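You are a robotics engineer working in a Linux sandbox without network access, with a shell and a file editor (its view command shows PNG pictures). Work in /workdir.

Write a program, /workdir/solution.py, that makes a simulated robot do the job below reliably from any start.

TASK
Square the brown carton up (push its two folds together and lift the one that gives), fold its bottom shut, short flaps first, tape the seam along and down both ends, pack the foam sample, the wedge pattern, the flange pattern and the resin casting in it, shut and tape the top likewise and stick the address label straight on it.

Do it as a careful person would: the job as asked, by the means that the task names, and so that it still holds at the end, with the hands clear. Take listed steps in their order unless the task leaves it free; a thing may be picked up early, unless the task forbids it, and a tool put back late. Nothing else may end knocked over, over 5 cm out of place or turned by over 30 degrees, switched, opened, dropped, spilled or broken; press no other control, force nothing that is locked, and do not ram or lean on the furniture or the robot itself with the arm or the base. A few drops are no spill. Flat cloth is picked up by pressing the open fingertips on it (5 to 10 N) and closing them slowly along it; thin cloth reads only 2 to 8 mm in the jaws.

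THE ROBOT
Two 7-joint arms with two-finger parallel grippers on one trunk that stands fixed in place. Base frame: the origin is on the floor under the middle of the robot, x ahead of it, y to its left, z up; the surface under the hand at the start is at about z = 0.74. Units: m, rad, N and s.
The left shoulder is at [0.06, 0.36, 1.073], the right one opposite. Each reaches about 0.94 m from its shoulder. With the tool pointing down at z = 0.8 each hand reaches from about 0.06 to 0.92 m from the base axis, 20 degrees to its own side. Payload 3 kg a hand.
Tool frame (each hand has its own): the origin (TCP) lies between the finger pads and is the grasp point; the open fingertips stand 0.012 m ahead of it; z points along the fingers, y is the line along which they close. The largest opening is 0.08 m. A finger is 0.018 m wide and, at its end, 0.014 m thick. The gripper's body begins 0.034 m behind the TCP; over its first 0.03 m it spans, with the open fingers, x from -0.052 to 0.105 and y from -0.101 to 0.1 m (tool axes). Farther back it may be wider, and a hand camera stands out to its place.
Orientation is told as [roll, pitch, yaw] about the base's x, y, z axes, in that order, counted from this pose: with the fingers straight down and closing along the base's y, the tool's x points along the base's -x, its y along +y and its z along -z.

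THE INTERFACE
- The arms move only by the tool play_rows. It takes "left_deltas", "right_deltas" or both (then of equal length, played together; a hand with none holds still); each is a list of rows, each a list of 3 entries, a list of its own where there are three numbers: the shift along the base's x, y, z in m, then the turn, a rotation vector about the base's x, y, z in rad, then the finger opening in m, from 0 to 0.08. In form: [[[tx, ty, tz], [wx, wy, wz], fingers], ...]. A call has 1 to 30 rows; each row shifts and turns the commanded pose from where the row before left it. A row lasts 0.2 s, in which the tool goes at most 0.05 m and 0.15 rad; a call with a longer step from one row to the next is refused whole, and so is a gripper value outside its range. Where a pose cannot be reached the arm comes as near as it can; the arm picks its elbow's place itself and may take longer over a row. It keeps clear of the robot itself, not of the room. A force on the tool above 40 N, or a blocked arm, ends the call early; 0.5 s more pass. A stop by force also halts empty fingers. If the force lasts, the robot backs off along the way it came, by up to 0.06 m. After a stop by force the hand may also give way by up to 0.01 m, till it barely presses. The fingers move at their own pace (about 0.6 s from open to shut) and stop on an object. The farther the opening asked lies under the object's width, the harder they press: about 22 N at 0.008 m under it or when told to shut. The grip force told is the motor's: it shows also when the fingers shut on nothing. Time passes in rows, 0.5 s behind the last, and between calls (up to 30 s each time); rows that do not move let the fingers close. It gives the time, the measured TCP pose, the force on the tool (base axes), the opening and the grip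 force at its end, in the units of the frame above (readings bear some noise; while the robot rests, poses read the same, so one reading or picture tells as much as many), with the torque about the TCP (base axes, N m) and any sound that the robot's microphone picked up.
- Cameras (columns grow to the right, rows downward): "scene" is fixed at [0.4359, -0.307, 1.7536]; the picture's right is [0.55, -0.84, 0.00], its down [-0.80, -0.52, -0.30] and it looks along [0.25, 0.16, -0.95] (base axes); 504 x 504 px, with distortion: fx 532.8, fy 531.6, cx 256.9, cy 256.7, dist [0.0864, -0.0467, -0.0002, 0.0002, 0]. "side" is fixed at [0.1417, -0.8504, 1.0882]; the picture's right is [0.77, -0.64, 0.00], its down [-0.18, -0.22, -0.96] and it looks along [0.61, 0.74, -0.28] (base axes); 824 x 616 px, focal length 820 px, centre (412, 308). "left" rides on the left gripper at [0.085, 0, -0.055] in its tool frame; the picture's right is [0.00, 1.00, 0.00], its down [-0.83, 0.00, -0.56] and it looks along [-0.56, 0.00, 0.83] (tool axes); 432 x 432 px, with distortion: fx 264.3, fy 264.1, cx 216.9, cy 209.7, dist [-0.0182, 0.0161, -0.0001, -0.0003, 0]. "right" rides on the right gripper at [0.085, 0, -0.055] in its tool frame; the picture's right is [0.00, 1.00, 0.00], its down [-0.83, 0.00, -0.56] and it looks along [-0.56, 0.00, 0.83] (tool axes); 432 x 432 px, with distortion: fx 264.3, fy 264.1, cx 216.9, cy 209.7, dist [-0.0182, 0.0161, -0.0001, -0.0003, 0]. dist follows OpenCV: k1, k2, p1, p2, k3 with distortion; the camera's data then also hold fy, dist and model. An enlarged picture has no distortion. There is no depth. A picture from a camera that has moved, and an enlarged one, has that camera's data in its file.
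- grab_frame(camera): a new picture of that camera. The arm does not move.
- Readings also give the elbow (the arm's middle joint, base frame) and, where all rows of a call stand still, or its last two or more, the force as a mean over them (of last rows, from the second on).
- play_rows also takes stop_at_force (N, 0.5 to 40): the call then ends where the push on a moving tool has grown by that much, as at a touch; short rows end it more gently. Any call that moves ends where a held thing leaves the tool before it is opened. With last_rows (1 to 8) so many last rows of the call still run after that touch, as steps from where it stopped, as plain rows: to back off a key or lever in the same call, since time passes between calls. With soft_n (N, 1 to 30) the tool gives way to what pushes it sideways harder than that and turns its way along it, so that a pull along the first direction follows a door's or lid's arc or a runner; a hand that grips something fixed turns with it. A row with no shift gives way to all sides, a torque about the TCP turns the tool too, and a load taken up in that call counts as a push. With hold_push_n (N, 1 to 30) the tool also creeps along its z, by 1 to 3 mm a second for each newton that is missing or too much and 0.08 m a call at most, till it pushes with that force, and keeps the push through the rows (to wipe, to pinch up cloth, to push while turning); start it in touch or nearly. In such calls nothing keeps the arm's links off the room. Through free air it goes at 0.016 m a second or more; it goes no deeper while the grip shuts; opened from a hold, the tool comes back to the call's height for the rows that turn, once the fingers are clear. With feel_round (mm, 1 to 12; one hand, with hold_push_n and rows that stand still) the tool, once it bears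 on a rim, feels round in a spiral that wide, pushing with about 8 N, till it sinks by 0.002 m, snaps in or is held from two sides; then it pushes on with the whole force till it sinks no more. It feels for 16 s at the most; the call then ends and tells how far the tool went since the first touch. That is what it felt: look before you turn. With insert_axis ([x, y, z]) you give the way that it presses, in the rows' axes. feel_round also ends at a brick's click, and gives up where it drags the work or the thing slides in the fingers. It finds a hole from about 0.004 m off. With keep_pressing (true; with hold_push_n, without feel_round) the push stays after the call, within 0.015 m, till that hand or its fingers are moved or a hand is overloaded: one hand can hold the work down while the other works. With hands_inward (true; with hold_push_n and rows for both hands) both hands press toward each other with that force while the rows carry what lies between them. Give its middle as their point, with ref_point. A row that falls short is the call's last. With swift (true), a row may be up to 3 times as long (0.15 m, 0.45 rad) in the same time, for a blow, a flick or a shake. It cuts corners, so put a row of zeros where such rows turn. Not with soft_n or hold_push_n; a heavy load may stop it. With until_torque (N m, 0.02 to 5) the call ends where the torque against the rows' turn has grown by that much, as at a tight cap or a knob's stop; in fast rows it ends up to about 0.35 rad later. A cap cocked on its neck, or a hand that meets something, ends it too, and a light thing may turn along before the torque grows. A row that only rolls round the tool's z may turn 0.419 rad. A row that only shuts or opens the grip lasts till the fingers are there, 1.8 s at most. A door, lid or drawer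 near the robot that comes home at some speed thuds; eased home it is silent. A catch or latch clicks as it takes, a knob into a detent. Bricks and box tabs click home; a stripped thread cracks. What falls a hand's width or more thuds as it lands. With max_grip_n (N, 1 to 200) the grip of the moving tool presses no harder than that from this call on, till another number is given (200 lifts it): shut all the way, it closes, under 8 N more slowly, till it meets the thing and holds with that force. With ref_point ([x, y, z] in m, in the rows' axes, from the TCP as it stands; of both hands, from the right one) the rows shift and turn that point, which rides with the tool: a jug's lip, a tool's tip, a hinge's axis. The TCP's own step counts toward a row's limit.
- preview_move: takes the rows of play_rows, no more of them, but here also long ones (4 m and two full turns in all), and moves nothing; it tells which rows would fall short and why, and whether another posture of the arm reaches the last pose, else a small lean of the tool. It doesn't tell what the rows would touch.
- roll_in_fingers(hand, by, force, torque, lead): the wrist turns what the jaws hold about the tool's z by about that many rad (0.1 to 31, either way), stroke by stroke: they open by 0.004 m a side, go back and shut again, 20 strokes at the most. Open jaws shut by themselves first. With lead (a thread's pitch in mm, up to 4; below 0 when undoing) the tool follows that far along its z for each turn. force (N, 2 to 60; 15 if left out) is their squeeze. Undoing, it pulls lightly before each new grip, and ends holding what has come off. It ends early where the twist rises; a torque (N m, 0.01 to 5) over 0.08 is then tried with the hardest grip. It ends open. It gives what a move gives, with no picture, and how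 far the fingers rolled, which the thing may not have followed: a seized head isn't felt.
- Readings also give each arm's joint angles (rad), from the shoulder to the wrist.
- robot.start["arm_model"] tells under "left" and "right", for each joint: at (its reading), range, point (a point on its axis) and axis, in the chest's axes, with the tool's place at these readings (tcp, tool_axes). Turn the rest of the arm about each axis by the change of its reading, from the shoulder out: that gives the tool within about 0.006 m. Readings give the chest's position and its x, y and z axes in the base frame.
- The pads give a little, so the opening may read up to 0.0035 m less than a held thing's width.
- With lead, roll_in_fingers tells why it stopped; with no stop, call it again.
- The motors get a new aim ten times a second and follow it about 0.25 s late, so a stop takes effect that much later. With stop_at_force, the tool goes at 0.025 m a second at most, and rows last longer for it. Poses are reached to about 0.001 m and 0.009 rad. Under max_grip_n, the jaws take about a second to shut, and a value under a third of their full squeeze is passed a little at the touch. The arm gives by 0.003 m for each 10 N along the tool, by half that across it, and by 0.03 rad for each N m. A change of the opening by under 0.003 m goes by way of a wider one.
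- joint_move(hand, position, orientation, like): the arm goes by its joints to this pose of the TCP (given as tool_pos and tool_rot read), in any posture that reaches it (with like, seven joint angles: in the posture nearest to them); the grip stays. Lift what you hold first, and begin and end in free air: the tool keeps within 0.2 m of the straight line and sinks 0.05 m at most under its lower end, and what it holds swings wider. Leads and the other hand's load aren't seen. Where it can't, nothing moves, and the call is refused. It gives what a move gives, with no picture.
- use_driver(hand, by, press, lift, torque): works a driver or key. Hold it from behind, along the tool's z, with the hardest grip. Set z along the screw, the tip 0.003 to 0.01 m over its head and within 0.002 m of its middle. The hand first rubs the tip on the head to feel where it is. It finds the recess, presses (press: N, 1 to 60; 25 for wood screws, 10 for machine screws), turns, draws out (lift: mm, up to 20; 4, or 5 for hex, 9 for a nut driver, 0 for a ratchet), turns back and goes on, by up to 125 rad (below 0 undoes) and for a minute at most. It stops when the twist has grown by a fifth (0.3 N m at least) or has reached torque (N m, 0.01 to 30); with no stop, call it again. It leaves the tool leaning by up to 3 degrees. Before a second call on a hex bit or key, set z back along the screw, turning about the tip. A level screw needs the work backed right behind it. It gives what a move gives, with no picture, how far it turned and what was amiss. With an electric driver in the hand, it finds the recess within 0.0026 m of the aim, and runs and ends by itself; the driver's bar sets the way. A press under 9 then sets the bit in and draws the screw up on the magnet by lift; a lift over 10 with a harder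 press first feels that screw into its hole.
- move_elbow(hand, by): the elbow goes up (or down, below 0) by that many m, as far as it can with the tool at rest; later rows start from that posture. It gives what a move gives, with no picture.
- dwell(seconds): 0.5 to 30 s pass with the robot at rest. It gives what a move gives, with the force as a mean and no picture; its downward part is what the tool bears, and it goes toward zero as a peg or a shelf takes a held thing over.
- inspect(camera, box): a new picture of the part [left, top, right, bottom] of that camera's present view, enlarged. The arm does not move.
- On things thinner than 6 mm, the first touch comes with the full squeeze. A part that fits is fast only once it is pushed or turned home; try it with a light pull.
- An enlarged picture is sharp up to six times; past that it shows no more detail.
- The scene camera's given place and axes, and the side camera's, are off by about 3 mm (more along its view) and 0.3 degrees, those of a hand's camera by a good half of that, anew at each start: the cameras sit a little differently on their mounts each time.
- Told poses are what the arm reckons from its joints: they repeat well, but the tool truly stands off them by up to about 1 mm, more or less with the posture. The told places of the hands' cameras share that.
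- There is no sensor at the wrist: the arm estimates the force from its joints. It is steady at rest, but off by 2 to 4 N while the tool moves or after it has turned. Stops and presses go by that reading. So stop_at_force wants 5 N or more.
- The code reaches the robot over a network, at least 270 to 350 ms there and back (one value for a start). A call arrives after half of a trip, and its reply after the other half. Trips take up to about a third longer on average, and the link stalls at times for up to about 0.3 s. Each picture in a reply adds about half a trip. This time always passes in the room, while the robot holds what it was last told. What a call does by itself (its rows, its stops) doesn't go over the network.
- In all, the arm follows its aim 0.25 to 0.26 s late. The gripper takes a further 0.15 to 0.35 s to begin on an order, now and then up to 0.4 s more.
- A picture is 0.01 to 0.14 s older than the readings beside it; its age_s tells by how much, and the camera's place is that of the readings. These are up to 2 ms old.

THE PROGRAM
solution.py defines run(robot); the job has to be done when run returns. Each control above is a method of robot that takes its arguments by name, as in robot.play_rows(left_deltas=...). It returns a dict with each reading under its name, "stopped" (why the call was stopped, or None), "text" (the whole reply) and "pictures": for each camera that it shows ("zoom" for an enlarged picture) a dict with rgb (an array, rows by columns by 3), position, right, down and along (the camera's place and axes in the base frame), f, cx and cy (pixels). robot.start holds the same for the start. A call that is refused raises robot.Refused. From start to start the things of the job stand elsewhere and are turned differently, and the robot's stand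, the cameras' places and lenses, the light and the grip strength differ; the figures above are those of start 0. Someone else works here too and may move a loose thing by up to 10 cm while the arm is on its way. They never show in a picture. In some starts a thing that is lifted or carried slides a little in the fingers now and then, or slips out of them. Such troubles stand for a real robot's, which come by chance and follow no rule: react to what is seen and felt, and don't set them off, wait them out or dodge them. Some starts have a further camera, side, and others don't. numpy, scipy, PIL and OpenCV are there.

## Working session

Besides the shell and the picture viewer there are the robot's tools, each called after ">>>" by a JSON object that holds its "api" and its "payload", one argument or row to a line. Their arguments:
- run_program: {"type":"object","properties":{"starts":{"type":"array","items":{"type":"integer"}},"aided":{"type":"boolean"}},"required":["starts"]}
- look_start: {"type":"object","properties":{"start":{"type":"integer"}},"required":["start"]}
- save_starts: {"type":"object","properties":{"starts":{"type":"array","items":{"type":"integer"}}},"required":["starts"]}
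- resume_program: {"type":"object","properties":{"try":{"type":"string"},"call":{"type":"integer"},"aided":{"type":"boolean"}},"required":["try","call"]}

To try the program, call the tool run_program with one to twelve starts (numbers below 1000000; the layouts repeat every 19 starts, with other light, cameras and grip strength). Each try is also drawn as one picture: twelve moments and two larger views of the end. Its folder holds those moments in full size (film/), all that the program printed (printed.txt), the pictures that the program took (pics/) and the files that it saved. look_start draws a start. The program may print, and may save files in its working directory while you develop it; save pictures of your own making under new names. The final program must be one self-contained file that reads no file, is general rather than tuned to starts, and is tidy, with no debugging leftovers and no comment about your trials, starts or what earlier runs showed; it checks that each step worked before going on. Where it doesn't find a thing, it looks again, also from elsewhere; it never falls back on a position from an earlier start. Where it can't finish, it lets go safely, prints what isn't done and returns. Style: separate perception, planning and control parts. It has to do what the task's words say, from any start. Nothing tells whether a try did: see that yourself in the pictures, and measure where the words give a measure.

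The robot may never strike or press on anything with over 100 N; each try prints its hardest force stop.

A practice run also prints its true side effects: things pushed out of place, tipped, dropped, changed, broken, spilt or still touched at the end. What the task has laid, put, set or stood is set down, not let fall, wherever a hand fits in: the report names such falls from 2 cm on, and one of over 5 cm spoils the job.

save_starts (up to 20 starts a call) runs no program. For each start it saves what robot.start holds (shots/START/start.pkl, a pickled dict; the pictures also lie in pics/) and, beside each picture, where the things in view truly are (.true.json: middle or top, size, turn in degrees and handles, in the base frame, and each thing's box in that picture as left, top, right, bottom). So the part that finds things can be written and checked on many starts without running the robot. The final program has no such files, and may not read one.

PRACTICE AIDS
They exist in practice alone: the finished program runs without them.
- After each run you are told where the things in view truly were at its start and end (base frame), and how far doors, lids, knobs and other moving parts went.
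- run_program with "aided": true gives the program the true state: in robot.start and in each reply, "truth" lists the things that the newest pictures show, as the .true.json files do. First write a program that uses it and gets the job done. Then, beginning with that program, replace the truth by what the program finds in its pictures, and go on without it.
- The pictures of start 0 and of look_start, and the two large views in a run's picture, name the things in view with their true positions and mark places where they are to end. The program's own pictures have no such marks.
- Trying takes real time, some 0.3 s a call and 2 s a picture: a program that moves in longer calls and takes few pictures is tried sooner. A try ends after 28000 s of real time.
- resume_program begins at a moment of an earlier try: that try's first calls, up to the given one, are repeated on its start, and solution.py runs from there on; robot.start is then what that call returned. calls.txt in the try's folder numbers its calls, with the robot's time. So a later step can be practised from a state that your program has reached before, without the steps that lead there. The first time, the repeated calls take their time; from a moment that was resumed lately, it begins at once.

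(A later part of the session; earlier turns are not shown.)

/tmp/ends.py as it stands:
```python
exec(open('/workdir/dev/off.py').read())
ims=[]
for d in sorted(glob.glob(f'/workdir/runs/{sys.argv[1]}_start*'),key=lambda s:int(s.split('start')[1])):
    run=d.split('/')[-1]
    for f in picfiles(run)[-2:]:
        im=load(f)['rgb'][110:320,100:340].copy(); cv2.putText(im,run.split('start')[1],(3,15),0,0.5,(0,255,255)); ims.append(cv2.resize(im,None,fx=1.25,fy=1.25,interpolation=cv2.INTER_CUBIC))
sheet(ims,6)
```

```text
truly, parts that move: brown carton front bottom flap turns from 90 (shut) to 0 (open) degrees: 0 at the start, 0 to 90.3 on the way, 90 at the end; brown carton left bottom flap turns from 90 (shut) to 0 (open) degrees: 0 at the start, 0 to 113.9 on the way, 89.7 at the end; brown carton back bottom flap turns from 90 (shut) to 0 (open) degrees: 0 at the start, -0.4 to 90.3 on the way, 90 at the end; brown carton right bottom flap turns from 90 (shut) to 0 (open) degrees: -0 at the start, -0 to 119.1 on the way, 89.7 at the end; brown carton left wall turns from 90 (shut) to 0 (open) degrees: 2 at the start, 2 to 90.8 on the way, 89.4 at the end; brown carton back wall turns from 90 (shut) to 0 (open) degrees: 178 at the start, 89.2 to 178 on the way, 90.6 at the end; brown carton right wall turns from 90 (shut) to 0 (open) degrees: 2 at the start, 2 to 90.8 on the way, 89.4 at the end; brown carton left top flap turns from 90 (shut) to 0 (open) degrees: 0 at the start, 0 to 109.7 on the way, 89.9 at the end
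Could not tape the bottom: stopped in row 22 (right hand): the held thing left the tool; the commanded pose is now the measured one
All done.

start 134: the program ran to its end; ended at 808 s after 288 calls; force stops 0; side effects: none; picture: runs/070_start134/film.png
truly, at the start (base frame, m): foam sample middle [0.447, 0.152, 0.755], turned 104.0 degrees; brown carton inside top [0.683, -0.1, 0.823], turned -148.0 degrees; wedge pattern middle [0.499, 0.033, 0.753], turned 44.0 degrees; flange pattern middle [0.531, 0.288, 0.755], turned 111.0 degrees; resin casting middle [0.627, 0.11, 0.757], turned -86.0 degrees; address label middle [0.755, 0.14, 0.815], turned -90.0 degrees; brown carton back top flap middle [0.617, -0.296, 0.751], turned to 0.0 degrees (shut 90.0, open 0.0); brown carton back wall middle [0.57, -0.22, 0.751], turned to 178.0 degrees (shut 90.0, open 0.0); brown carton back bottom flap middle [0.523, -0.145, 0.751], turned to 0.0 degrees (shut 90.0, open 0.0); brown carton right bottom flap middle [0.499, -0.164, 0.745], turned to -0.0 degrees (shut 90.0, open 0.0); brown carton front top flap middle [0.753, -0.211, 0.742], turned to 0.0 degrees (shut 90.0, open 0.0); label feeder middle [0.781, 0.14, 0.777], turned -90.0 degrees; brown carton left top flap middle [0.776, -0.191, 0.748], turned to 0.0 degrees (shut 90.0, open 0.0); brown carton left wall middle [0.731, -0.119, 0.748], turned to 2.0 degrees (shut 90.0, open 0.0); brown carton front bottom flap middle [0.658, -0.06, 0.742], turned to 0.0 degrees (shut 90.0, open 0.0); brown carton left bottom flap middle [0.686, -0.047, 0.748], turned to 0.0 degrees (shut 90.0, open 0.0)
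truly, at the end (base frame, m): brown carton middle [0.652, -0.151, 0.79], turned -107.0 degrees; foam sample middle [0.587, -0.046, 0.762], turned -18.0 degrees; brown carton inside top [0.574, -0.128, 0.748], turned -107.0 degrees; wedge pattern middle [0.551, -0.195, 0.76], turned 15.0 degrees; flange pattern middle [0.544, -0.148, 0.762], turned 66.0 degrees; resin casting middle [0.562, -0.102, 0.763], turned 163.0 degrees; address label middle [0.541, -0.095, 0.84], turned 164.0 degrees; brown carton right top flap middle [0.553, -0.197, 0.834], turned to 89.9 degrees (shut 90.0, open 0.0); brown carton left top flap middle [0.594, -0.06, 0.834], turned to 89.9 degrees (shut 90.0, open 0.0); brown carton back top flap middle [0.534, -0.117, 0.838], turned to 90.2 degrees (shut 90.0, open 0.0); brown carton right wall middle [0.542, -0.236, 0.79], turned to 89.4 degrees (shut 90.0, open 0.0); brown carton left wall middle [0.605, -0.021, 0.79], turned to 89.4 degrees (shut 90.0, open 0.0); brown carton front top flap middle [0.613, -0.14, 0.838], turned to 90.2 degrees (shut 90.0, open 0.0); brown carton back wall middle [0.495, -0.106, 0.79], turned to 90.6 degrees (shut 90.0, open 0.0); brown carton right bottom flap middle [0.553, -0.197, 0.745], turned to 89.7 degrees (shut 90.0, open 0.0); brown carton left bottom flap middle [0.594, -0.06, 0.745], turned to 89.7 degrees (shut 90.0, open 0.0)
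truly, parts that move: brown carton back top flap turns from 90 (shut) to 0 (open) degrees: 0 at the start, -49.3 to 90.3 on the way, 90.2 at the end; brown carton back wall turns from 90 (shut) to 0 (open) degrees: 178 at the start, 90.1 to 178 on the way, 90.6 at the end; brown carton back bottom flap turns from 90 (shut) to 0 (open) degrees: 0 at the start, -1.5 to 90.3 on the way, 90 at the end; brown carton right bottom flap turns from 90 (shut) to 0 (open) degrees: -0 at the start, -0 to 114.8 on the way, 89.7 at the end; brown carton front top flap turns from 90 (shut) to 0 (open) degrees: 0 at the start, -36.1 to 90.3 on the way, 90.2 at the end; brown carton left top flap turns from 90 (shut) to 0 (open) degrees: 0 at the start, -0.4 to 112.9 on the way, 89.9 at the end; brown carton left wall turns from 90 (shut) to 0 (open) degrees: 2 at the start, 2 to 89.9 on the way, 89.4 at the end; brown carton front bottom flap turns from 90 (shut) to 0 (open) degrees: 0 at the start, -1.5 to 90.3 on the way, 90 at the end
All done.

start 135: the program ran to its end; ended at 872 s after 316 calls; force stops 0; side effects: none; picture: runs/070_start135/film.png
truly, at the start (base frame, m): brown carton middle [0.575, -0.267, 0.742], turned -74.0 degrees; foam sample middle [0.578, -0.088, 0.755], turned 130.0 degrees; brown carton inside top [0.534, -0.279, 0.823], turned -74.0 degrees; wedge pattern middle [0.528, 0.148, 0.753], turned -8.0 degrees; flange pattern middle [0.616, 0.056, 0.755], turned 151.0 degrees; resin casting middle [0.466, -0.011, 0.757], turned 108.0 degrees; address label middle [0.729, -0.019, 0.815], turned -61.0 degrees; label feeder middle [0.751, -0.006, 0.777], turned -61.0 degrees; brown carton back wall middle [0.618,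 -0.421, 0.751], turned to 178.0 degrees (shut 90.0, open 0.0); brown carton back bottom flap middle [0.532, -0.445, 0.751], turned to 0.0 degrees (shut 90.0, open 0.0); brown carton right wall middle [0.626, -0.45, 0.745], turned to 2.0 degrees (shut 90.0, open 0.0); brown carton back top flap middle [0.703, -0.397, 0.751], turned to 0.0 degrees (shut 90.0, open 0.0); brown carton right bottom flap middle [0.544, -0.473, 0.745], turned to -0.0 degrees (shut 90.0, open 0.0); brown carton left wall middle [0.566, -0.238, 0.748], turned to 2.0 degrees (shut 90.0, open 0.0); brown carton front bottom flap middle [0.489, -0.291, 0.742], turned to 0.0 degrees (shut 90.0, open 0.0); brown carton left bottom flap middle [0.485, -0.261, 0.748], turned to 0.0 degrees (shut 90.0, open 0.0)
truly, at the end (base frame, m): brown carton middle [0.626, -0.312, 0.79], turned -100.0 degrees; foam sample middle [0.55, -0.214, 0.762], turned -11.0 degrees; brown carton inside top [0.546, -0.297, 0.748], turned -100.0 degrees; wedge pattern middle [0.524, -0.368, 0.76], turned 14.0 degrees; flange pattern middle [0.52, -0.323, 0.762], turned 143.0 degrees; resin casting middle [0.534, -0.273, 0.763], turned -10.0 degrees; address label middle [0.511, -0.267, 0.84], turned 170.0 degrees; brown carton right top flap middle [0.532, -0.368, 0.834], turned to 89.9 degrees (shut 90.0, open 0.0); brown carton left top flap middle [0.559, -0.228, 0.834], turned to 89.9 degrees (shut 90.0, open 0.0); brown carton back top flap middle [0.505, -0.291, 0.838], turned to 90.2 degrees (shut 90.0, open 0.0); brown carton right wall middle [0.525, -0.408, 0.79], turned to 89.2 degrees (shut 90.0, open 0.0); brown carton left wall middle [0.566, -0.188, 0.79], turned to 89.2 degrees (shut 90.0, open 0.0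); brown carton front top flap middle [0.586, -0.304, 0.838], turned to 90.2 degrees (shut 90.0, open 0.0); brown carton back wall middle [0.465, -0.284, 0.79], turned to 90.8 degrees (shut 90.0, open 0.0); brown carton right bottom flap middle [0.532, -0.368, 0.745], turned to 89.7 degrees (shut 90.0, open 0.0); brown carton left bottom flap middle [0.559, -0.228, 0.745], turned to 89.7 degrees (shut 90.0, open 0.0)
truly, parts that move: brown carton back wall turns from 90 (shut) to 0 (open) degrees: 178 at the start, 88.7 to 178 on the way, 90.8 at the end; brown carton back bottom flap turns from 90 (shut) to 0 (open) degrees: 0 at the start, -0.4 to 90.3 on the way, 90 at the end; brown carton right wall turns from 90 (shut) to 0 (open) degrees: 2 at the start, 2 to 91.3 on the way, 89.2 at the end; brown carton back top flap turns from 90 (shut) to 0 (open) degrees: 0 at the start, -44 to 90.3 on the way, 90.2 at the end; brown carton right bottom flap turns from 90 (shut) to 0 (open) degrees: -0 at the start, -0.1 to 116 on the way, 89.7 at the end; brown carton left wall turns from 90 (shut) to 0 (open) degrees: 2 at the start, 2 to 91.3 on the way, 89.2 at the end; brown carton front bottom flap turns from 90 (shut) to 0 (open) degrees: 0 at the start, 0 to 90.3 on the way, 90 at the end; brown carton left bottom flap turns from 90 (shut) to 0 (open) degrees: 0 at the start, 0 to 121.8 on the way, 89.7 at the end
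Could not tape the bottom: stopped in row 12 (right hand): the held thing left the tool; the commanded pose is now the measured one
All done.

start 136: the program ran to its end; ended at 819 s after 302 calls; force stops 0; side effects: none; picture: runs/070_start136/film.png
truly, at the start (base frame, m): brown carton middle [0.65, -0.22, 0.742], turned -90.0 degrees; foam sample middle [0.761, -0.072, 0.755], turned -11.0 degrees; brown carton inside top [0.608, -0.22, 0.823], turned -90.0 degrees; wedge pattern middle [0.612, 0.115, 0.753], turned -134.0 degrees; flange pattern middle [0.59, -0.012, 0.755], turned 66.0 degrees; resin casting middle [0.489, 0.086, 0.757], turned 122.0 degrees; address label middle [0.805, 0.04, 0.815], turned -90.0 degrees; brown carton back wall middle [0.65, -0.38, 0.751], turned to 178.0 degrees (shut 90.0, open 0.0); brown carton back bottom flap middle [0.561, -0.38, 0.751], turned to 0.0 degrees (shut 90.0, open 0.0); brown carton right wall middle [0.65, -0.41, 0.745], turned to 2.0 degrees (shut 90.0, open 0.0); brown carton right bottom flap middle [0.565, -0.41, 0.745], turned to -0.0 degrees (shut 90.0, open 0.0); brown carton front bottom flap middle [0.561, -0.22, 0.742], turned to 0.0 degrees (shut 90.0, open 0.0); brown carton left wall middle [0.65, -0.19, 0.748], turned to 2.0 degrees (shut 90.0, open 0.0); brown carton back top flap middle [0.739, -0.38, 0.751], turned to 0.0 degrees (shut 90.0, open 0.0); brown carton left bottom flap middle [0.565, -0.19, 0.748], turned to 0.0 degrees (shut 90.0, open 0.0); brown carton right top flap middle [0.735, -0.41, 0.745], turned to -0.0 degrees (shut 90.0, open 0.0)
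truly, at the end (base frame, m): brown carton middle [0.671, -0.163, 0.79], turned -100.0 degrees; foam sample middle [0.592, -0.065, 0.762], turned -9.0 degrees; brown carton inside top [0.59, -0.149, 0.748], turned -100.0 degrees; wedge pattern middle [0.542, -0.223, 0.76], turned 169.0 degrees; flange pattern middle [0.564, -0.172, 0.762], turned 57.0 degrees; resin casting middle [0.574, -0.124, 0.763], turned -9.0 degrees; address label middle [0.556, -0.118, 0.84], turned 171.0 degrees; brown carton right top flap middle [0.577, -0.22, 0.834], turned to 89.9 degrees (shut 90.0, open 0.0); brown carton left top flap middle [0.603, -0.08, 0.834], turned to 89.9 degrees (shut 90.0, open 0.0); brown carton back top flap middle [0.549, -0.143, 0.838], turned to 90.2 degrees (shut 90.0, open 0.0); brown carton right wall middle [0.57, -0.26, 0.79], turned to 89.3 degrees (shut 90.0, open 0.0); brown carton left wall middle [0.61, -0.04, 0.79], turned to 89.3 degrees (shut 90.0, open 0.0); brown carton front top flap middle [0.631, -0.156, 0.838], turned to 90.2 degrees (shut 90.0, open 0.0); brown carton back wall middle [0.509, -0.136, 0.79], turned to 90.7 degrees (shut 90.0, open 0.0); brown carton right bottom flap middle [0.577, -0.22, 0.745], turned to 89.7 degrees (shut 90.0, open 0.0); brown carton left bottom flap middle [0.603, -0.08, 0.745], turned to 89.7 degrees (shut 90.0, open 0.0)
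truly, parts that move: brown carton back wall turns from 90 (shut) to 0 (open) degrees: 178 at the start, 89.7 to 178 on the way, 90.7 at the end; brown carton back bottom flap turns from 90 (shut) to 0 (open) degrees: 0 at the start, -0.6 to 90.3 on the way, 90 at the end; brown carton right wall turns from 90 (shut) to 0 (open) degrees: 2 at the start, 2 to 90.3 on the way, 89.3 at the end; brown carton right bottom flap turns from 90 (shut) to 0 (open) degrees: -0 at the start, -0 to 117.7 on the way, 89.7 at the end; brown carton front bottom flap turns from 90 (shut) to 0 (open) degrees: 0 at the start, 0 to 90.3 on the way, 90 at the end; brown carton left wall turns from 90 (shut) to 0 (open) degrees: 2 at the start, 2 to 90.3 on the way, 89.3 at the end; brown carton back top flap turns from 90 (shut) to 0 (open) degrees: 0 at the start, -52.6 to 90.3 on the way, 90.2 at the end; brown carton left bottom flap turns from 90 (shut) to 0 (open) degrees: 0 at the start, 0 to 117 on the way, 89.7 at the end
Could not tape the bottom: stopped in row 2 (right hand): the held thing left the tool; the commanded pose is now the measured one
All done.

start 137: the program ran to its end; ended at 940 s after 344 calls; force stops 0; side effects: none; picture: runs/070_start137/film.png
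truly, at the start (base frame, m): brown carton middle [0.644, -0.192, 0.742], turned -88.0 degrees; foam sample middle [0.602, 0.015, 0.755], turned -94.0 degrees; brown carton inside top [0.602, -0.194, 0.823], turned -88.0 degrees; wedge pattern middle [0.624, 0.224, 0.753], turned 60.0 degrees; flange pattern middle [0.521, 0.044, 0.755], turned 62.0 degrees; resin casting middle [0.609, 0.124, 0.757], turned -1.0 degrees; address label middle [0.832, 0.027, 0.815], turned -90.0 degrees; brown carton back bottom flap middle [0.562, -0.355, 0.751], turned to 0.0 degrees (shut 90.0, open 0.0); brown carton front bottom flap middle [0.556, -0.196, 0.742], turned to 0.0 degrees (shut 90.0, open 0.0); brown carton back wall middle [0.651, -0.352, 0.751], turned to 178.0 degrees (shut 90.0, open 0.0); brown carton left bottom flap middle [0.558, -0.165, 0.748], turned to 0.0 degrees (shut 90.0, open 0.0); brown carton left wall middle [0.643, -0.162, 0.748], turned to 2.0 degrees (shut 90.0, open 0.0); brown carton right bottom flap middle [0.567, -0.385, 0.745], turned to -0.0 degrees (shut 90.0, open 0.0); brown carton right wall middle [0.652, -0.382, 0.745], turned to 2.0 degrees (shut 90.0, open 0.0); brown carton back top flap middle [0.739, -0.348, 0.751], turned to 0.0 degrees (shut 90.0, open 0.0); brown carton left top flap middle [0.728, -0.159, 0.748], turned to 0.0 degrees (shut 90.0, open 0.0)
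truly, at the end (base frame, m): brown carton middle [0.642, -0.163, 0.79], turned -101.0 degrees; foam sample middle [0.567, -0.066, 0.762], turned 167.0 degrees; brown carton inside top [0.562, -0.147, 0.748], turned -101.0 degrees; wedge pattern middle [0.545, -0.217, 0.76], turned 26.0 degrees; flange pattern middle [0.535, -0.172, 0.762], turned 17.0 degrees; resin casting middle [0.547, -0.123, 0.763], turned -12.0 degrees; address label middle [0.528, -0.116, 0.84], turned 170.0 degrees; brown carton right top flap middle [0.548, -0.218, 0.834], turned to 89.9 degrees (shut 90.0, open 0.0); brown carton left top flap middle [0.576, -0.079, 0.834], turned to 89.9 degrees (shut 90.0, open 0.0); brown carton back top flap middle [0.521, -0.142, 0.838], turned to 90.2 degrees (shut 90.0, open 0.0); brown carton right wall middle [0.541, -0.258, 0.79], turned to 89.0 degrees (shut 90.0, open 0.0); brown carton left wall middle [0.583, -0.039, 0.79], turned to 89.0 degrees (shut 90.0, open 0.0); brown carton front top flap middle [0.602, -0.155, 0.838], turned to 90.2 degrees (shut 90.0, open 0.0); brown carton back wall middle [0.481, -0.134, 0.79], turned to 91.0 degrees (shut 90.0, open 0.0); brown carton right bottom flap middle [0.548, -0.218, 0.745], turned to 89.7 degrees (shut 90.0, open 0.0); brown carton left bottom flap middle [0.576, -0.079, 0.745], turned to 89.7 degrees (shut 90.0, open 0.0)
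truly, parts that move: brown carton back bottom flap turns from 90 (shut) to 0 (open) degrees: 0 at the start, -0.4 to 90.3 on the way, 90 at the end; brown carton front bottom flap turns from 90 (shut) to 0 (open) degrees: 0 at the start, 0 to 90.2 on the way, 90 at the end; brown carton back wall turns from 90 (shut) to 0 (open) degrees: 178 at the start, 89.5 to 178 on the way, 91 at the end; brown carton left bottom flap turns from 90 (shut) to 0 (open) degrees: 0 at the start, 0 to 117.9 on the way, 89.7 at the end; brown carton left wall turns from 90 (shut) to 0 (open) degrees: 2 at the start, 2 to 90.5 on the way, 89 at the end; brown carton right bottom flap turns from 90 (shut) to 0 (open) degrees: -0 at the start, -0 to 116.4 on the way, 89.7 at the end; brown carton right wall turns from 90 (shut) to 0 (open) degrees: 2 at the start, 2 to 90.5 on the way, 89 at the end; brown carton back top flap turns from 90 (shut) to 0 (open) degrees: 0 at the start, -49 to 90.3 on the way, 90.2 at the end
Could not make room for the carton: stopped in row 5 (left hand): the held thing left the tool; the commanded pose is now the measured one
Could not tape the bottom: stopped in row 14 (right hand): the held thing left the tool; the commanded pose is now the measured one
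Could not tape the top: stopped in row 21 (right hand): the held thing left the tool; the commanded pose is now the measured one
All done.

start 138: the program ran to its end; ended at 832 s after 302 calls; force stops 0; side effects: none; picture: runs/070_start138/film.png
truly, at the start (base frame, m): brown carton middle [0.485, -0.348, 0.742], turned -88.0 degrees; foam sample middle [0.446, -0.087, 0.755], turned 122.0 degrees; brown carton inside top [0.443, -0.35, 0.823], turned -88.0 degrees; wedge pattern middle [0.425, 0.083, 0.753], turned 77.0 degrees; flange pattern middle [0.553, 0.13, 0.755], turned -100.0 degrees; resin casting middle [0.587, -0.048, 0.757], turned 71.0 degrees; address label middle [0.675, 0.038, 0.815], turned -87.0 degrees; label feeder middle [0.701, 0.039, 0.777], turned -87.0 degrees; brown carton back wall middle [0.491, -0.508, 0.751], turned to 178.0 degrees (shut 90.0, open 0.0); brown carton back bottom flap middle [0.403, -0.511, 0.751], turned to 0.0 degrees (shut 90.0, open 0.0); brown carton right wall middle [0.493, -0.538, 0.745], turned to 2.0 degrees (shut 90.0, open 0.0); brown carton back top flap middle [0.58, -0.505, 0.751], turned to 0.0 degrees (shut 90.0, open 0.0); brown carton right bottom flap middle [0.408, -0.541, 0.745], turned to -0.0 degrees (shut 90.0, open 0.0); brown carton left wall middle [0.484, -0.318, 0.748], turned to 2.0 degrees (shut 90.0, open 0.0); brown carton front bottom flap middle [0.397, -0.352, 0.742], turned to 0.0 degrees (shut 90.0, open 0.0); brown carton left bottom flap middle [0.399, -0.321, 0.748], turned to 0.0 degrees (shut 90.0, open 0.0)
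truly, at the end (base frame, m): brown carton middle [0.597, -0.177, 0.79], turned -100.0 degrees; foam sample middle [0.516, -0.081, 0.762], turned -9.0 degrees; brown carton inside top [0.516, -0.163, 0.748], turned -100.0 degrees; wedge pattern middle [0.498, -0.233, 0.76], turned 22.0 degrees; flange pattern middle [0.49, -0.187, 0.762], turned -109.0 degrees; resin casting middle [0.501, -0.136, 0.763], turned -11.0 degrees; address label middle [0.48, -0.13, 0.84], turned 171.0 degrees; brown carton right top flap middle [0.503, -0.234, 0.834], turned to 89.9 degrees (shut 90.0, open 0.0); brown carton left top flap middle [0.529, -0.094, 0.834], turned to 89.9 degrees (shut 90.0, open 0.0); brown carton back top flap middle [0.475, -0.158, 0.838], turned to 90.2 degrees (shut 90.0, open 0.0); brown carton right wall middle [0.496, -0.274, 0.79], turned to 88.9 degrees (shut 90.0, open 0.0); brown carton left wall middle [0.536, -0.054, 0.79], turned to 88.9 degrees (shut 90.0, open 0.0); brown carton front top flap middle [0.557, -0.17, 0.838], turned to 90.2 degrees (shut 90.0, open 0.0); brown carton back wall middle [0.435, -0.151, 0.79], turned to 91.1 degrees (shut 90.0, open 0.0); brown carton right bottom flap middle [0.503, -0.234, 0.745], turned to 89.7 degrees (shut 90.0, open 0.0); brown carton left bottom flap middle [0.529, -0.094, 0.745], turned to 89.7 degrees (shut 90.0, open 0.0)
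truly, parts that move: brown carton back wall turns from 90 (shut) to 0 (open) degrees: 178 at the start, 89.8 to 178 on the way, 91.1 at the end; brown carton back bottom flap turns from 90 (shut) to 0 (open) degrees: 0 at the start, 0 to 90.3 on the way, 90 at the end; brown carton right wall turns from 90 (shut) to 0 (open) degrees: 2 at the start, 2 to 90.2 on the way, 88.9 at the end; brown carton back top flap turns from 90 (shut) to 0 (open) degrees: 0 at the start, -51 to 90.3 on the way, 90.2 at the end; brown carton right bottom flap turns from 90 (shut) to 0 (open) degrees: -0 at the start, -0 to 117.6 on the way, 89.7 at the end; brown carton left wall turns from 90 (shut) to 0 (open) degrees: 2 at the start, 2 to 90.2 on the way, 88.9 at the end; brown carton front bottom flap turns from 90 (shut) to 0 (open) degrees: 0 at the start, 0 to 90.3 on the way, 90 at the end; brown carton left bottom flap turns from 90 (shut) to 0 (open) degrees: 0 at the start, 0 to 115.2 on the way, 89.7 at the end
All done.

start 139: the program ran to its end; ended at 832 s after 302 calls; force stops 0; side effects: none; picture: runs/070_start139/film.png
truly, at the start (base frame, m): brown carton middle [0.549, -0.25, 0.742], turned -64.0 degrees; foam sample middle [0.522, 0.171, 0.755], turned 31.0 degrees; brown carton inside top [0.511, -0.269, 0.823], turned -64.0 degrees; wedge pattern middle [0.499, 0.021, 0.753], turned 85.0 degrees; flange pattern middle [0.459, -0.069, 0.755], turned -179.0 degrees; resin casting middle [0.405, 0.018, 0.757], turned -61.0 degrees; address label middle [0.739, -0.031, 0.815], turned -112.0 degrees; brown carton back wall middle [0.62, -0.393, 0.751], turned to 178.0 degrees (shut 90.0, open 0.0); brown carton back bottom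 flap middle [0.54, -0.433, 0.751], turned to 0.0 degrees (shut 90.0, open 0.0); brown carton right bottom flap middle [0.557, -0.458, 0.745], turned to -0.0 degrees (shut 90.0, open 0.0); brown carton right wall middle [0.633, -0.42, 0.745], turned to 2.0 degrees (shut 90.0, open 0.0); brown carton back top flap middle [0.699, -0.354, 0.751], turned to 0.0 degrees (shut 90.0, open 0.0); brown carton front bottom flap middle [0.469, -0.29, 0.742], turned to 0.0 degrees (shut 90.0, open 0.0); brown carton right top flap middle [0.709, -0.382, 0.745], turned to -0.0 degrees (shut 90.0, open 0.0); brown carton left bottom flap middle [0.459, -0.261, 0.748], turned to 0.0 degrees (shut 90.0, open 0.0); brown carton left wall middle [0.535, -0.223, 0.748], turned to 2.0 degrees (shut 90.0, open 0.0)
truly, at the end (base frame, m): brown carton middle [0.612, -0.178, 0.79], turned -101.0 degrees; foam sample middle [0.536, -0.081, 0.762], turned -12.0 degrees; brown carton inside top [0.532, -0.163, 0.748], turned -101.0 degrees; wedge pattern middle [0.512, -0.233, 0.76], turned 17.0 degrees; flange pattern middle [0.509, -0.186, 0.761], turned -160.0 degrees; resin casting middle [0.52, -0.137, 0.763], turned -12.0 degrees; address label middle [0.498, -0.131, 0.84], turned 170.0 degrees; brown carton right top flap middle [0.518, -0.233, 0.834], turned to 89.9 degrees (shut 90.0, open 0.0); brown carton left top flap middle [0.545, -0.094, 0.834], turned to 89.9 degrees (shut 90.0, open 0.0); brown carton back top flap middle [0.491, -0.156, 0.838], turned to 90.2 degrees (shut 90.0, open 0.0); brown carton right wall middle [0.511, -0.273, 0.79], turned to 89.6 degrees (shut 90.0, open 0.0); brown carton left wall middle [0.552, -0.054, 0.79], turned to 89.6 degrees (shut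 90.0, open 0.0); brown carton front top flap middle [0.572, -0.171, 0.838], turned to 90.2 degrees (shut 90.0, open 0.0); brown carton back wall middle [0.451, -0.149, 0.79], turned to 90.4 degrees (shut 90.0, open 0.0); brown carton right bottom flap middle [0.518, -0.233, 0.745], turned to 89.7 degrees (shut 90.0, open 0.0); brown carton left bottom flap middle [0.545, -0.094, 0.745], turned to 89.7 degrees (shut 90.0, open 0.0)
truly, parts that move: brown carton back wall turns from 90 (shut) to 0 (open) degrees: 178 at the start, 90.2 to 178 on the way, 90.4 at the end; brown carton back bottom flap turns from 90 (shut) to 0 (open) degrees: 0 at the start, -0.4 to 90.3 on the way, 90 at the end; brown carton right bottom flap turns from 90 (shut) to 0 (open) degrees: -0 at the start, -0 to 119 on the way, 89.7 at the end; brown carton right wall turns from 90 (shut) to 0 (open) degrees: 2 at the start, 2 to 89.8 on the way, 89.6 at the end; brown carton back top flap turns from 90 (shut) to 0 (open) degrees: 0 at the start, -46.8 to 90.3 on the way, 90.2 at the end; brown carton front bottom flap turns from 90 (shut) to 0 (open) degrees: 0 at the start, 0 to 90.3 on the way, 90 at the end; brown carton right top flap turns from 90 (shut) to 0 (open) degrees: -0 at the start, -0 to 110.1 on the way, 89.9 at the end; brown carton left bottom flap turns from 90 (shut) to 0 (open) degrees: 0 at the start, 0 to 116.3 on the way, 89.7 at the end
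All done.

start 140: the program ran to its end; ended at 742 s after 277 calls; force stops 0; side effects: none; picture: runs/070_start140/film.png
truly, at the start (base frame, m): brown carton middle [0.697, -0.18, 0.742], turned -89.0 degrees; foam sample middle [0.58, 0.17, 0.755], turned -175.0 degrees; brown carton inside top [0.655, -0.18, 0.823], turned -89.0 degrees; wedge pattern middle [0.756, 0.189, 0.753], turned -46.0 degrees; flange pattern middle [0.609, -0.014, 0.755], turned -12.0 degrees; resin casting middle [0.638, 0.085, 0.757], turned 122.0 degrees; address label middle [0.832, 0.046, 0.815], turned -108.0 degrees; brown carton back bottom flap middle [0.61, -0.341, 0.751], turned to 0.0 degrees (shut 90.0, open 0.0); brown carton back wall middle [0.699, -0.34, 0.751], turned to 178.0 degrees (shut 90.0, open 0.0); brown carton right bottom flap middle [0.614, -0.371, 0.745], turned to -0.0 degrees (shut 90.0, open 0.0); brown carton front bottom flap middle [0.609, -0.181, 0.742], turned to 0.0 degrees (shut 90.0, open 0.0); brown carton right wall middle [0.699, -0.37, 0.745], turned to 2.0 degrees (shut 90.0, open 0.0); brown carton left bottom flap middle [0.612, -0.151, 0.748], turned to 0.0 degrees (shut 90.0, open 0.0); brown carton left wall middle [0.697, -0.15, 0.748], turned to 2.0 degrees (shut 90.0, open 0.0); brown carton back top flap middle [0.788, -0.339, 0.751], turned to 0.0 degrees (shut 90.0, open 0.0); brown carton right top flap middle [0.784, -0.369, 0.745], turned to -0.0 degrees (shut 90.0, open 0.0)
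truly, at the end (base frame, m): brown carton middle [0.662, -0.147, 0.79], turned -107.0 degrees; foam sample middle [0.595, -0.043, 0.762], turned 163.0 degrees; brown carton inside top [0.584, -0.124, 0.748], turned -107.0 degrees; wedge pattern middle [0.528, -0.192, 0.76], turned 163.0 degrees; flange pattern middle [0.556, -0.146, 0.762], turned -61.0 degrees; resin casting middle [0.573, -0.098, 0.763], turned -17.0 degrees; address label middle [0.55, -0.09, 0.84], turned 164.0 degrees; brown carton right top flap middle [0.562, -0.193, 0.834], turned to 89.9 degrees (shut 90.0, open 0.0); brown carton left top flap middle [0.604, -0.057, 0.834], turned to 89.9 degrees (shut 90.0, open 0.0); brown carton back top flap middle [0.543, -0.114, 0.838], turned to 90.2 degrees (shut 90.0, open 0.0); brown carton right wall middle [0.551, -0.232, 0.79], turned to 89.1 degrees (shut 90.0, open 0.0); brown carton left wall middle [0.616, -0.018, 0.79], turned to 89.1 degrees (shut 90.0, open 0.0); brown carton front top flap middle [0.623, -0.136, 0.838], turned to 90.2 degrees (shut 90.0, open 0.0); brown carton back wall middle [0.505, -0.102, 0.79], turned to 90.9 degrees (shut 90.0, open 0.0); brown carton right bottom flap middle [0.562, -0.193, 0.745], turned to 89.7 degrees (shut 90.0, open 0.0); brown carton left bottom flap middle [0.604, -0.057, 0.745], turned to 89.7 degrees (shut 90.0, open 0.0)
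truly, parts that move: brown carton back bottom flap turns from 90 (shut) to 0 (open) degrees: 0 at the start, -0.1 to 90.3 on the way, 90 at the end; brown carton back wall turns from 90 (shut) to 0 (open) degrees: 178 at the start, 89.6 to 178 on the way, 90.9 at the end; brown carton right bottom flap turns from 90 (shut) to 0 (open) degrees: -0 at the start, -0 to 117.2 on the way, 89.7 at the end; brown carton front bottom flap turns from 90 (shut) to 0 (open) degrees: 0 at the start, 0 to 90.3 on the way, 90 at the end; brown carton right wall turns from 90 (shut) to 0 (open) degrees: 2 at the start, 2 to 90.4 on the way, 89.1 at the end; brown carton left bottom flap turns from 90 (shut) to 0 (open) degrees: 0 at the start, 0 to 115.9 on the way, 89.7 at the end; brown carton left wall turns from 90 (shut) to 0 (open) degrees: 2 at the start, 2 to 90.4 on the way, 89.1 at the end; brown carton back top flap turns from 90 (shut) to 0 (open) degrees: 0 at the start, -48.5 to 90.3 on the way, 90.2 at the end
All done.

start 141: the program ran to its end; ended at 755 s after 286 calls; force stops 0; side effects: none; picture: runs/070_start141/film.png
truly, at the start (base frame, m): brown carton middle [0.735, -0.179, 0.742], turned -102.0 degrees; foam sample middle [0.744, 0.281, 0.755], turned 26.0 degrees; brown carton inside top [0.694, -0.169, 0.823], turned -102.0 degrees; wedge pattern middle [0.736, -0.001, 0.753], turned 145.0 degrees; flange pattern middle [0.635, 0.093, 0.755], turned 73.0 degrees; resin casting middle [0.738, 0.11, 0.757], turned -134.0 degrees; address label middle [0.894, 0.089, 0.815], turned -112.0 degrees; brown carton front bottom flap middle [0.648, -0.159, 0.742], turned to 0.0 degrees (shut 90.0, open 0.0); brown carton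 left bottom flap middle [0.659, -0.131, 0.748], turned to 0.0 degrees (shut 90.0, open 0.0); brown carton back bottom flap middle [0.614, -0.315, 0.751], turned to 0.0 degrees (shut 90.0, open 0.0); brown carton right bottom flap middle [0.611, -0.346, 0.745], turned to -0.0 degrees (shut 90.0, open 0.0); brown carton left wall middle [0.742, -0.149, 0.748], turned to 2.0 degrees (shut 90.0, open 0.0); brown carton back wall middle [0.701, -0.335, 0.751], turned to 178.0 degrees (shut 90.0, open 0.0); label feeder middle [0.918, 0.08, 0.777], turned -112.0 degrees; brown carton left top flap middle [0.824, -0.167, 0.748], turned to 0.0 degrees (shut 90.0, open 0.0); brown carton front top flap middle [0.822, -0.198, 0.742], turned to 0.0 degrees (shut 90.0, open 0.0)
truly, at the end (base frame, m): brown carton middle [0.693, -0.146, 0.79], turned -106.0 degrees; foam sample middle [0.623, -0.041, 0.762], turned -16.0 degrees; brown carton inside top [0.614, -0.124, 0.748], turned -106.0 degrees; wedge pattern middle [0.559, -0.195, 0.76], turned 163.0 degrees; flange pattern middle [0.586, -0.147, 0.762], turned 30.0 degrees; resin casting middle [0.603, -0.1, 0.763], turned 164.0 degrees; address label middle [0.582, -0.091, 0.84], turned 166.0 degrees; brown carton right top flap middle [0.594, -0.194, 0.834], turned to 89.9 degrees (shut 90.0, open 0.0); brown carton left top flap middle [0.633, -0.057, 0.834], turned to 89.9 degrees (shut 90.0, open 0.0); brown carton back top flap middle [0.574, -0.115, 0.838], turned to 90.2 degrees (shut 90.0, open 0.0); brown carton right wall middle [0.584, -0.233, 0.79], turned to 89.0 degrees (shut 90.0, open 0.0); brown carton left wall middle [0.643, -0.017, 0.79], turned to 89.0 degrees (shut 90.0, open 0.0); brown carton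 front top flap middle [0.654, -0.135, 0.838], turned to 90.2 degrees (shut 90.0, open 0.0); brown carton back wall middle [0.534, -0.104, 0.79], turned to 91.0 degrees (shut 90.0, open 0.0); brown carton right bottom flap middle [0.594, -0.194, 0.745], turned to 89.7 degrees (shut 90.0, open 0.0); brown carton left bottom flap middle [0.633, -0.057, 0.745], turned to 89.7 degrees (shut 90.0, open 0.0)
truly, parts that move: brown carton front bottom flap turns from 90 (shut) to 0 (open) degrees: 0 at the start, 0 to 90.3 on the way, 90 at the end; brown carton left bottom flap turns from 90 (shut) to 0 (open) degrees: 0 at the start, 0 to 113.6 on the way, 89.7 at the end; brown carton back bottom flap turns from 90 (shut) to 0 (open) degrees: 0 at the start, 0 to 90.3 on the way, 90 at the end; brown carton right bottom flap turns from 90 (shut) to 0 (open) degrees: -0 at the start, -0 to 115.5 on the way, 89.7 at the end; brown carton left wall turns from 90 (shut) to 0 (open) degrees: 2 at the start, 2 to 92.7 on the way, 89 at the end; brown carton back wall turns from 90 (shut) to 0 (open) degrees: 178 at the start, 87.3 to 178 on the way, 91 at the end; brown carton left top flap turns from 90 (shut) to 0 (open) degrees: 0 at the start, -0.4 to 108 on the way, 89.9 at the end; brown carton front top flap turns from 90 (shut) to 0 (open) degrees: 0 at the start, -36.3 to 90.3 on the way, 90.2 at the end
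All done.

start 142: the program ran to its end; ended at 826 s after 303 calls; force stops 0; side effects: none; picture: runs/070_start142/film.png
truly, at the start (base frame, m): brown carton middle [0.62, -0.256, 0.742], turned -110.0 degrees; foam sample middle [0.598, 0.046, 0.755], turned -85.0 degrees; brown carton inside top [0.58, -0.242, 0.823], turned -110.0 degrees; wedge pattern middle [0.682, 0.179, 0.753], turned 58.0 degrees; flange pattern middle [0.506, 0.059, 0.755], turned 170.0 degrees; resin casting middle [0.402, 0.1, 0.757], turned 73.0 degrees; address label middle [0.705, 0.04, 0.815], turned -90.0 degrees; brown carton back bottom flap middle [0.482, -0.376, 0.751], turned to 0.0 degrees (shut 90.0, open 0.0); brown carton right bottom flap middle [0.476, -0.406, 0.745], turned to -0.0 degrees (shut 90.0, open 0.0); brown carton front bottom flap middle [0.536, -0.226, 0.742], turned to 0.0 degrees (shut 90.0, open 0.0); brown carton back wall middle [0.566, -0.406, 0.751], turned to 178.0 degrees (shut 90.0, open 0.0); brown carton left bottom flap middle [0.55, -0.199, 0.748], turned to 0.0 degrees (shut 90.0, open 0.0); brown carton right wall middle [0.556, -0.435, 0.745], turned to 2.0 degrees (shut 90.0, open 0.0); brown carton left wall middle [0.63, -0.228, 0.748], turned to 2.0 degrees (shut 90.0, open 0.0); brown carton back top flap middle [0.65, -0.436, 0.751], turned to 0.0 degrees (shut 90.0, open 0.0); brown carton right top flap middle [0.636, -0.463, 0.745], turned to -0.0 degrees (shut 90.0, open 0.0)
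truly, at the end (base frame, m): brown carton middle [0.626, -0.181, 0.79], turned -102.0 degrees; foam sample middle [0.554, -0.08, 0.762], turned 166.0 degrees; brown carton inside top [0.546, -0.164, 0.748], turned -102.0 degrees; wedge pattern middle [0.529, -0.235, 0.76], turned 23.0 degrees; flange pattern middle [0.521, -0.195, 0.762], turned -167.0 degrees; resin casting middle [0.535, -0.14, 0.763], turned -11.0 degrees; address label middle [0.511, -0.132, 0.84], turned 169.0 degrees; brown carton right top flap middle [0.532, -0.235, 0.834], turned to 89.9 degrees (shut 90.0, open 0.0); brown carton left top flap middle [0.56, -0.095, 0.834], turned to 89.9 degrees (shut 90.0, open 0.0); brown carton back top flap middle [0.506, -0.157, 0.838], turned to 90.2 degrees (shut 90.0, open 0.0); brown carton right wall middle [0.524, -0.275, 0.79], turned to 89.5 degrees (shut 90.0, open 0.0); brown carton left wall middle [0.568, -0.055, 0.79], turned to 89.5 degrees (shut 90.0, open 0.0); brown carton front top flap middle [0.586, -0.173, 0.838], turned to 90.2 degrees (shut 90.0, open 0.0); brown carton back wall middle [0.466, -0.149, 0.79], turned to 90.5 degrees (shut 90.0, open 0.0); brown carton right bottom flap middle [0.532, -0.235, 0.745], turned to 89.7 degrees (shut 90.0, open 0.0); brown carton left bottom flap middle [0.56, -0.095, 0.745], turned to 89.7 degrees (shut 90.0, open 0.0)
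truly, parts that move: brown carton back bottom flap turns from 90 (shut) to 0 (open) degrees: 0 at the start, -0.2 to 90.2 on the way, 90 at the end; brown carton right bottom flap turns from 90 (shut) to 0 (open) degrees: -0 at the start, -0 to 117.4 on the way, 89.7 at the end; brown carton front bottom flap turns from 90 (shut) to 0 (open) degrees: 0 at the start, 0 to 90.2 on the way, 90 at the end; brown carton back wall turns from 90 (shut) to 0 (open) degrees: 178 at the start, 89.6 to 178 on the way, 90.5 at the end; brown carton left bottom flap turns from 90 (shut) to 0 (open) degrees: 0 at the start, 0 to 115.7 on the way, 89.7 at the end; brown carton right wall turns from 90 (shut) to 0 (open) degrees: 2 at the start, 2 to 90.4 on the way, 89.5 at the end; brown carton left wall turns from 90 (shut) to 0 (open) degrees: 2 at the start, 2 to 90.4 on the way, 89.5 at the end; brown carton back top flap turns from 90 (shut) to 0 (open) degrees: 0 at the start, -52.1 to 90.3 on the way, 90.2 at the end
All done.
```

```bash
cd /workdir && python3 /tmp/ends.py 070 && cmp solution.py final_070.py && wc -l solution.py && ls
```

```text
2585 solution.py
__pycache__
build.sh
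dev
final_067.py
final_070.py
mk.sh
mont.py
pics
res.py
runs
shots
show.sh
sm.sh
solution.py
src
start0
tab.py
v
```

View /workdir/v/m.png

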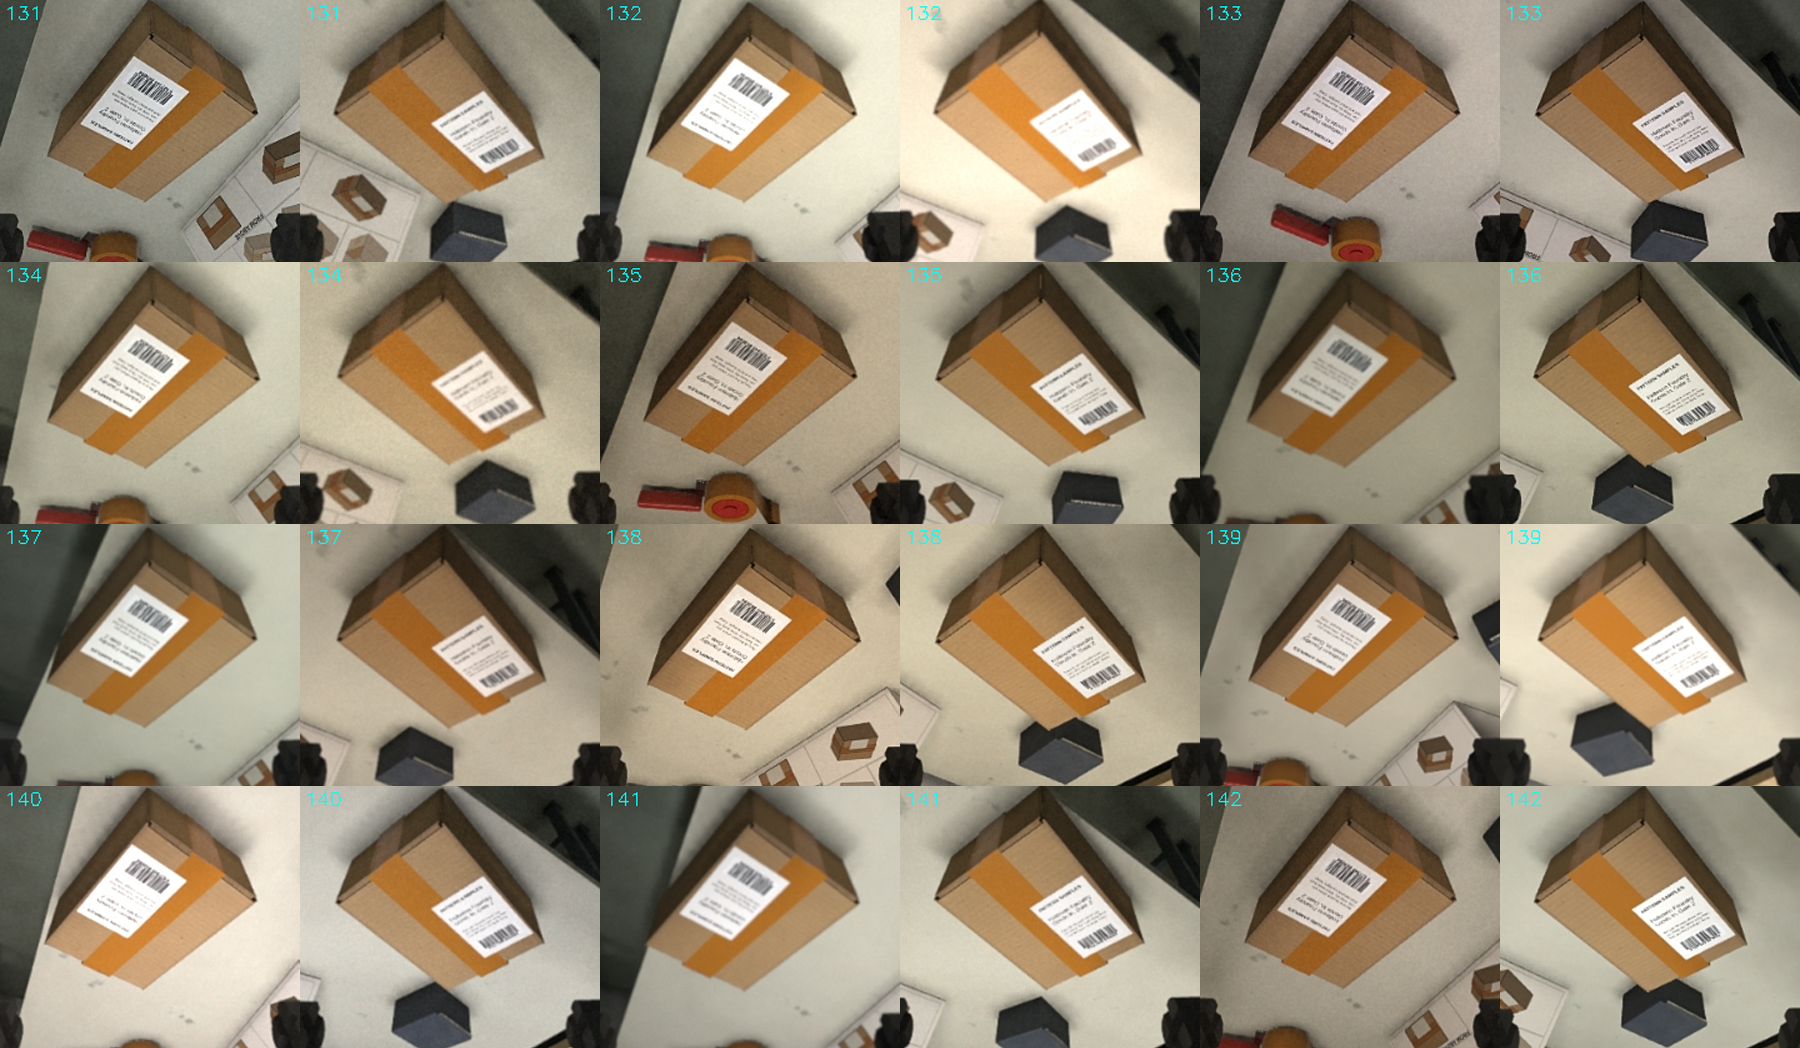

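```bash
cd /workdir && ls runs | tail -5 && ls runs/*070* | head -40 && cat res.py | head -40
```

```text
070_start138
070_start139
070_start140
070_start141
070_start142
runs/070_start131:
calls.txt
film
film.png
pics
printed.txt
solution.py

runs/070_start132:
calls.txt
film
film.png
pics
printed.txt
solution.py

runs/070_start133:
calls.txt
film
film.png
pics
printed.txt
solution.py

runs/070_start134:
calls.txt
film
film.png
pics
printed.txt
solution.py

runs/070_start135:
calls.txt
film
film.png
pics
printed.txt
solution.py

#!/usr/bin/env python3
# res.py step run_dir...  -> sets dev/resume.json and prints the call numbers
import sys,json,pickle,re,os
f='/workdir/dev/resume.json'; R=json.load(open(f)) if os.path.exists(f) else {}
for d in sys.argv[2:]:
    p=f'/workdir/runs/{d}/ck{sys.argv[1]}.pkl'; R[re.search(r'start(\d+)',d).group(1)]=p; print(d,pickle.load(open(p,'rb'))['calls'])
json.dump(R,open(f,'w'))
```

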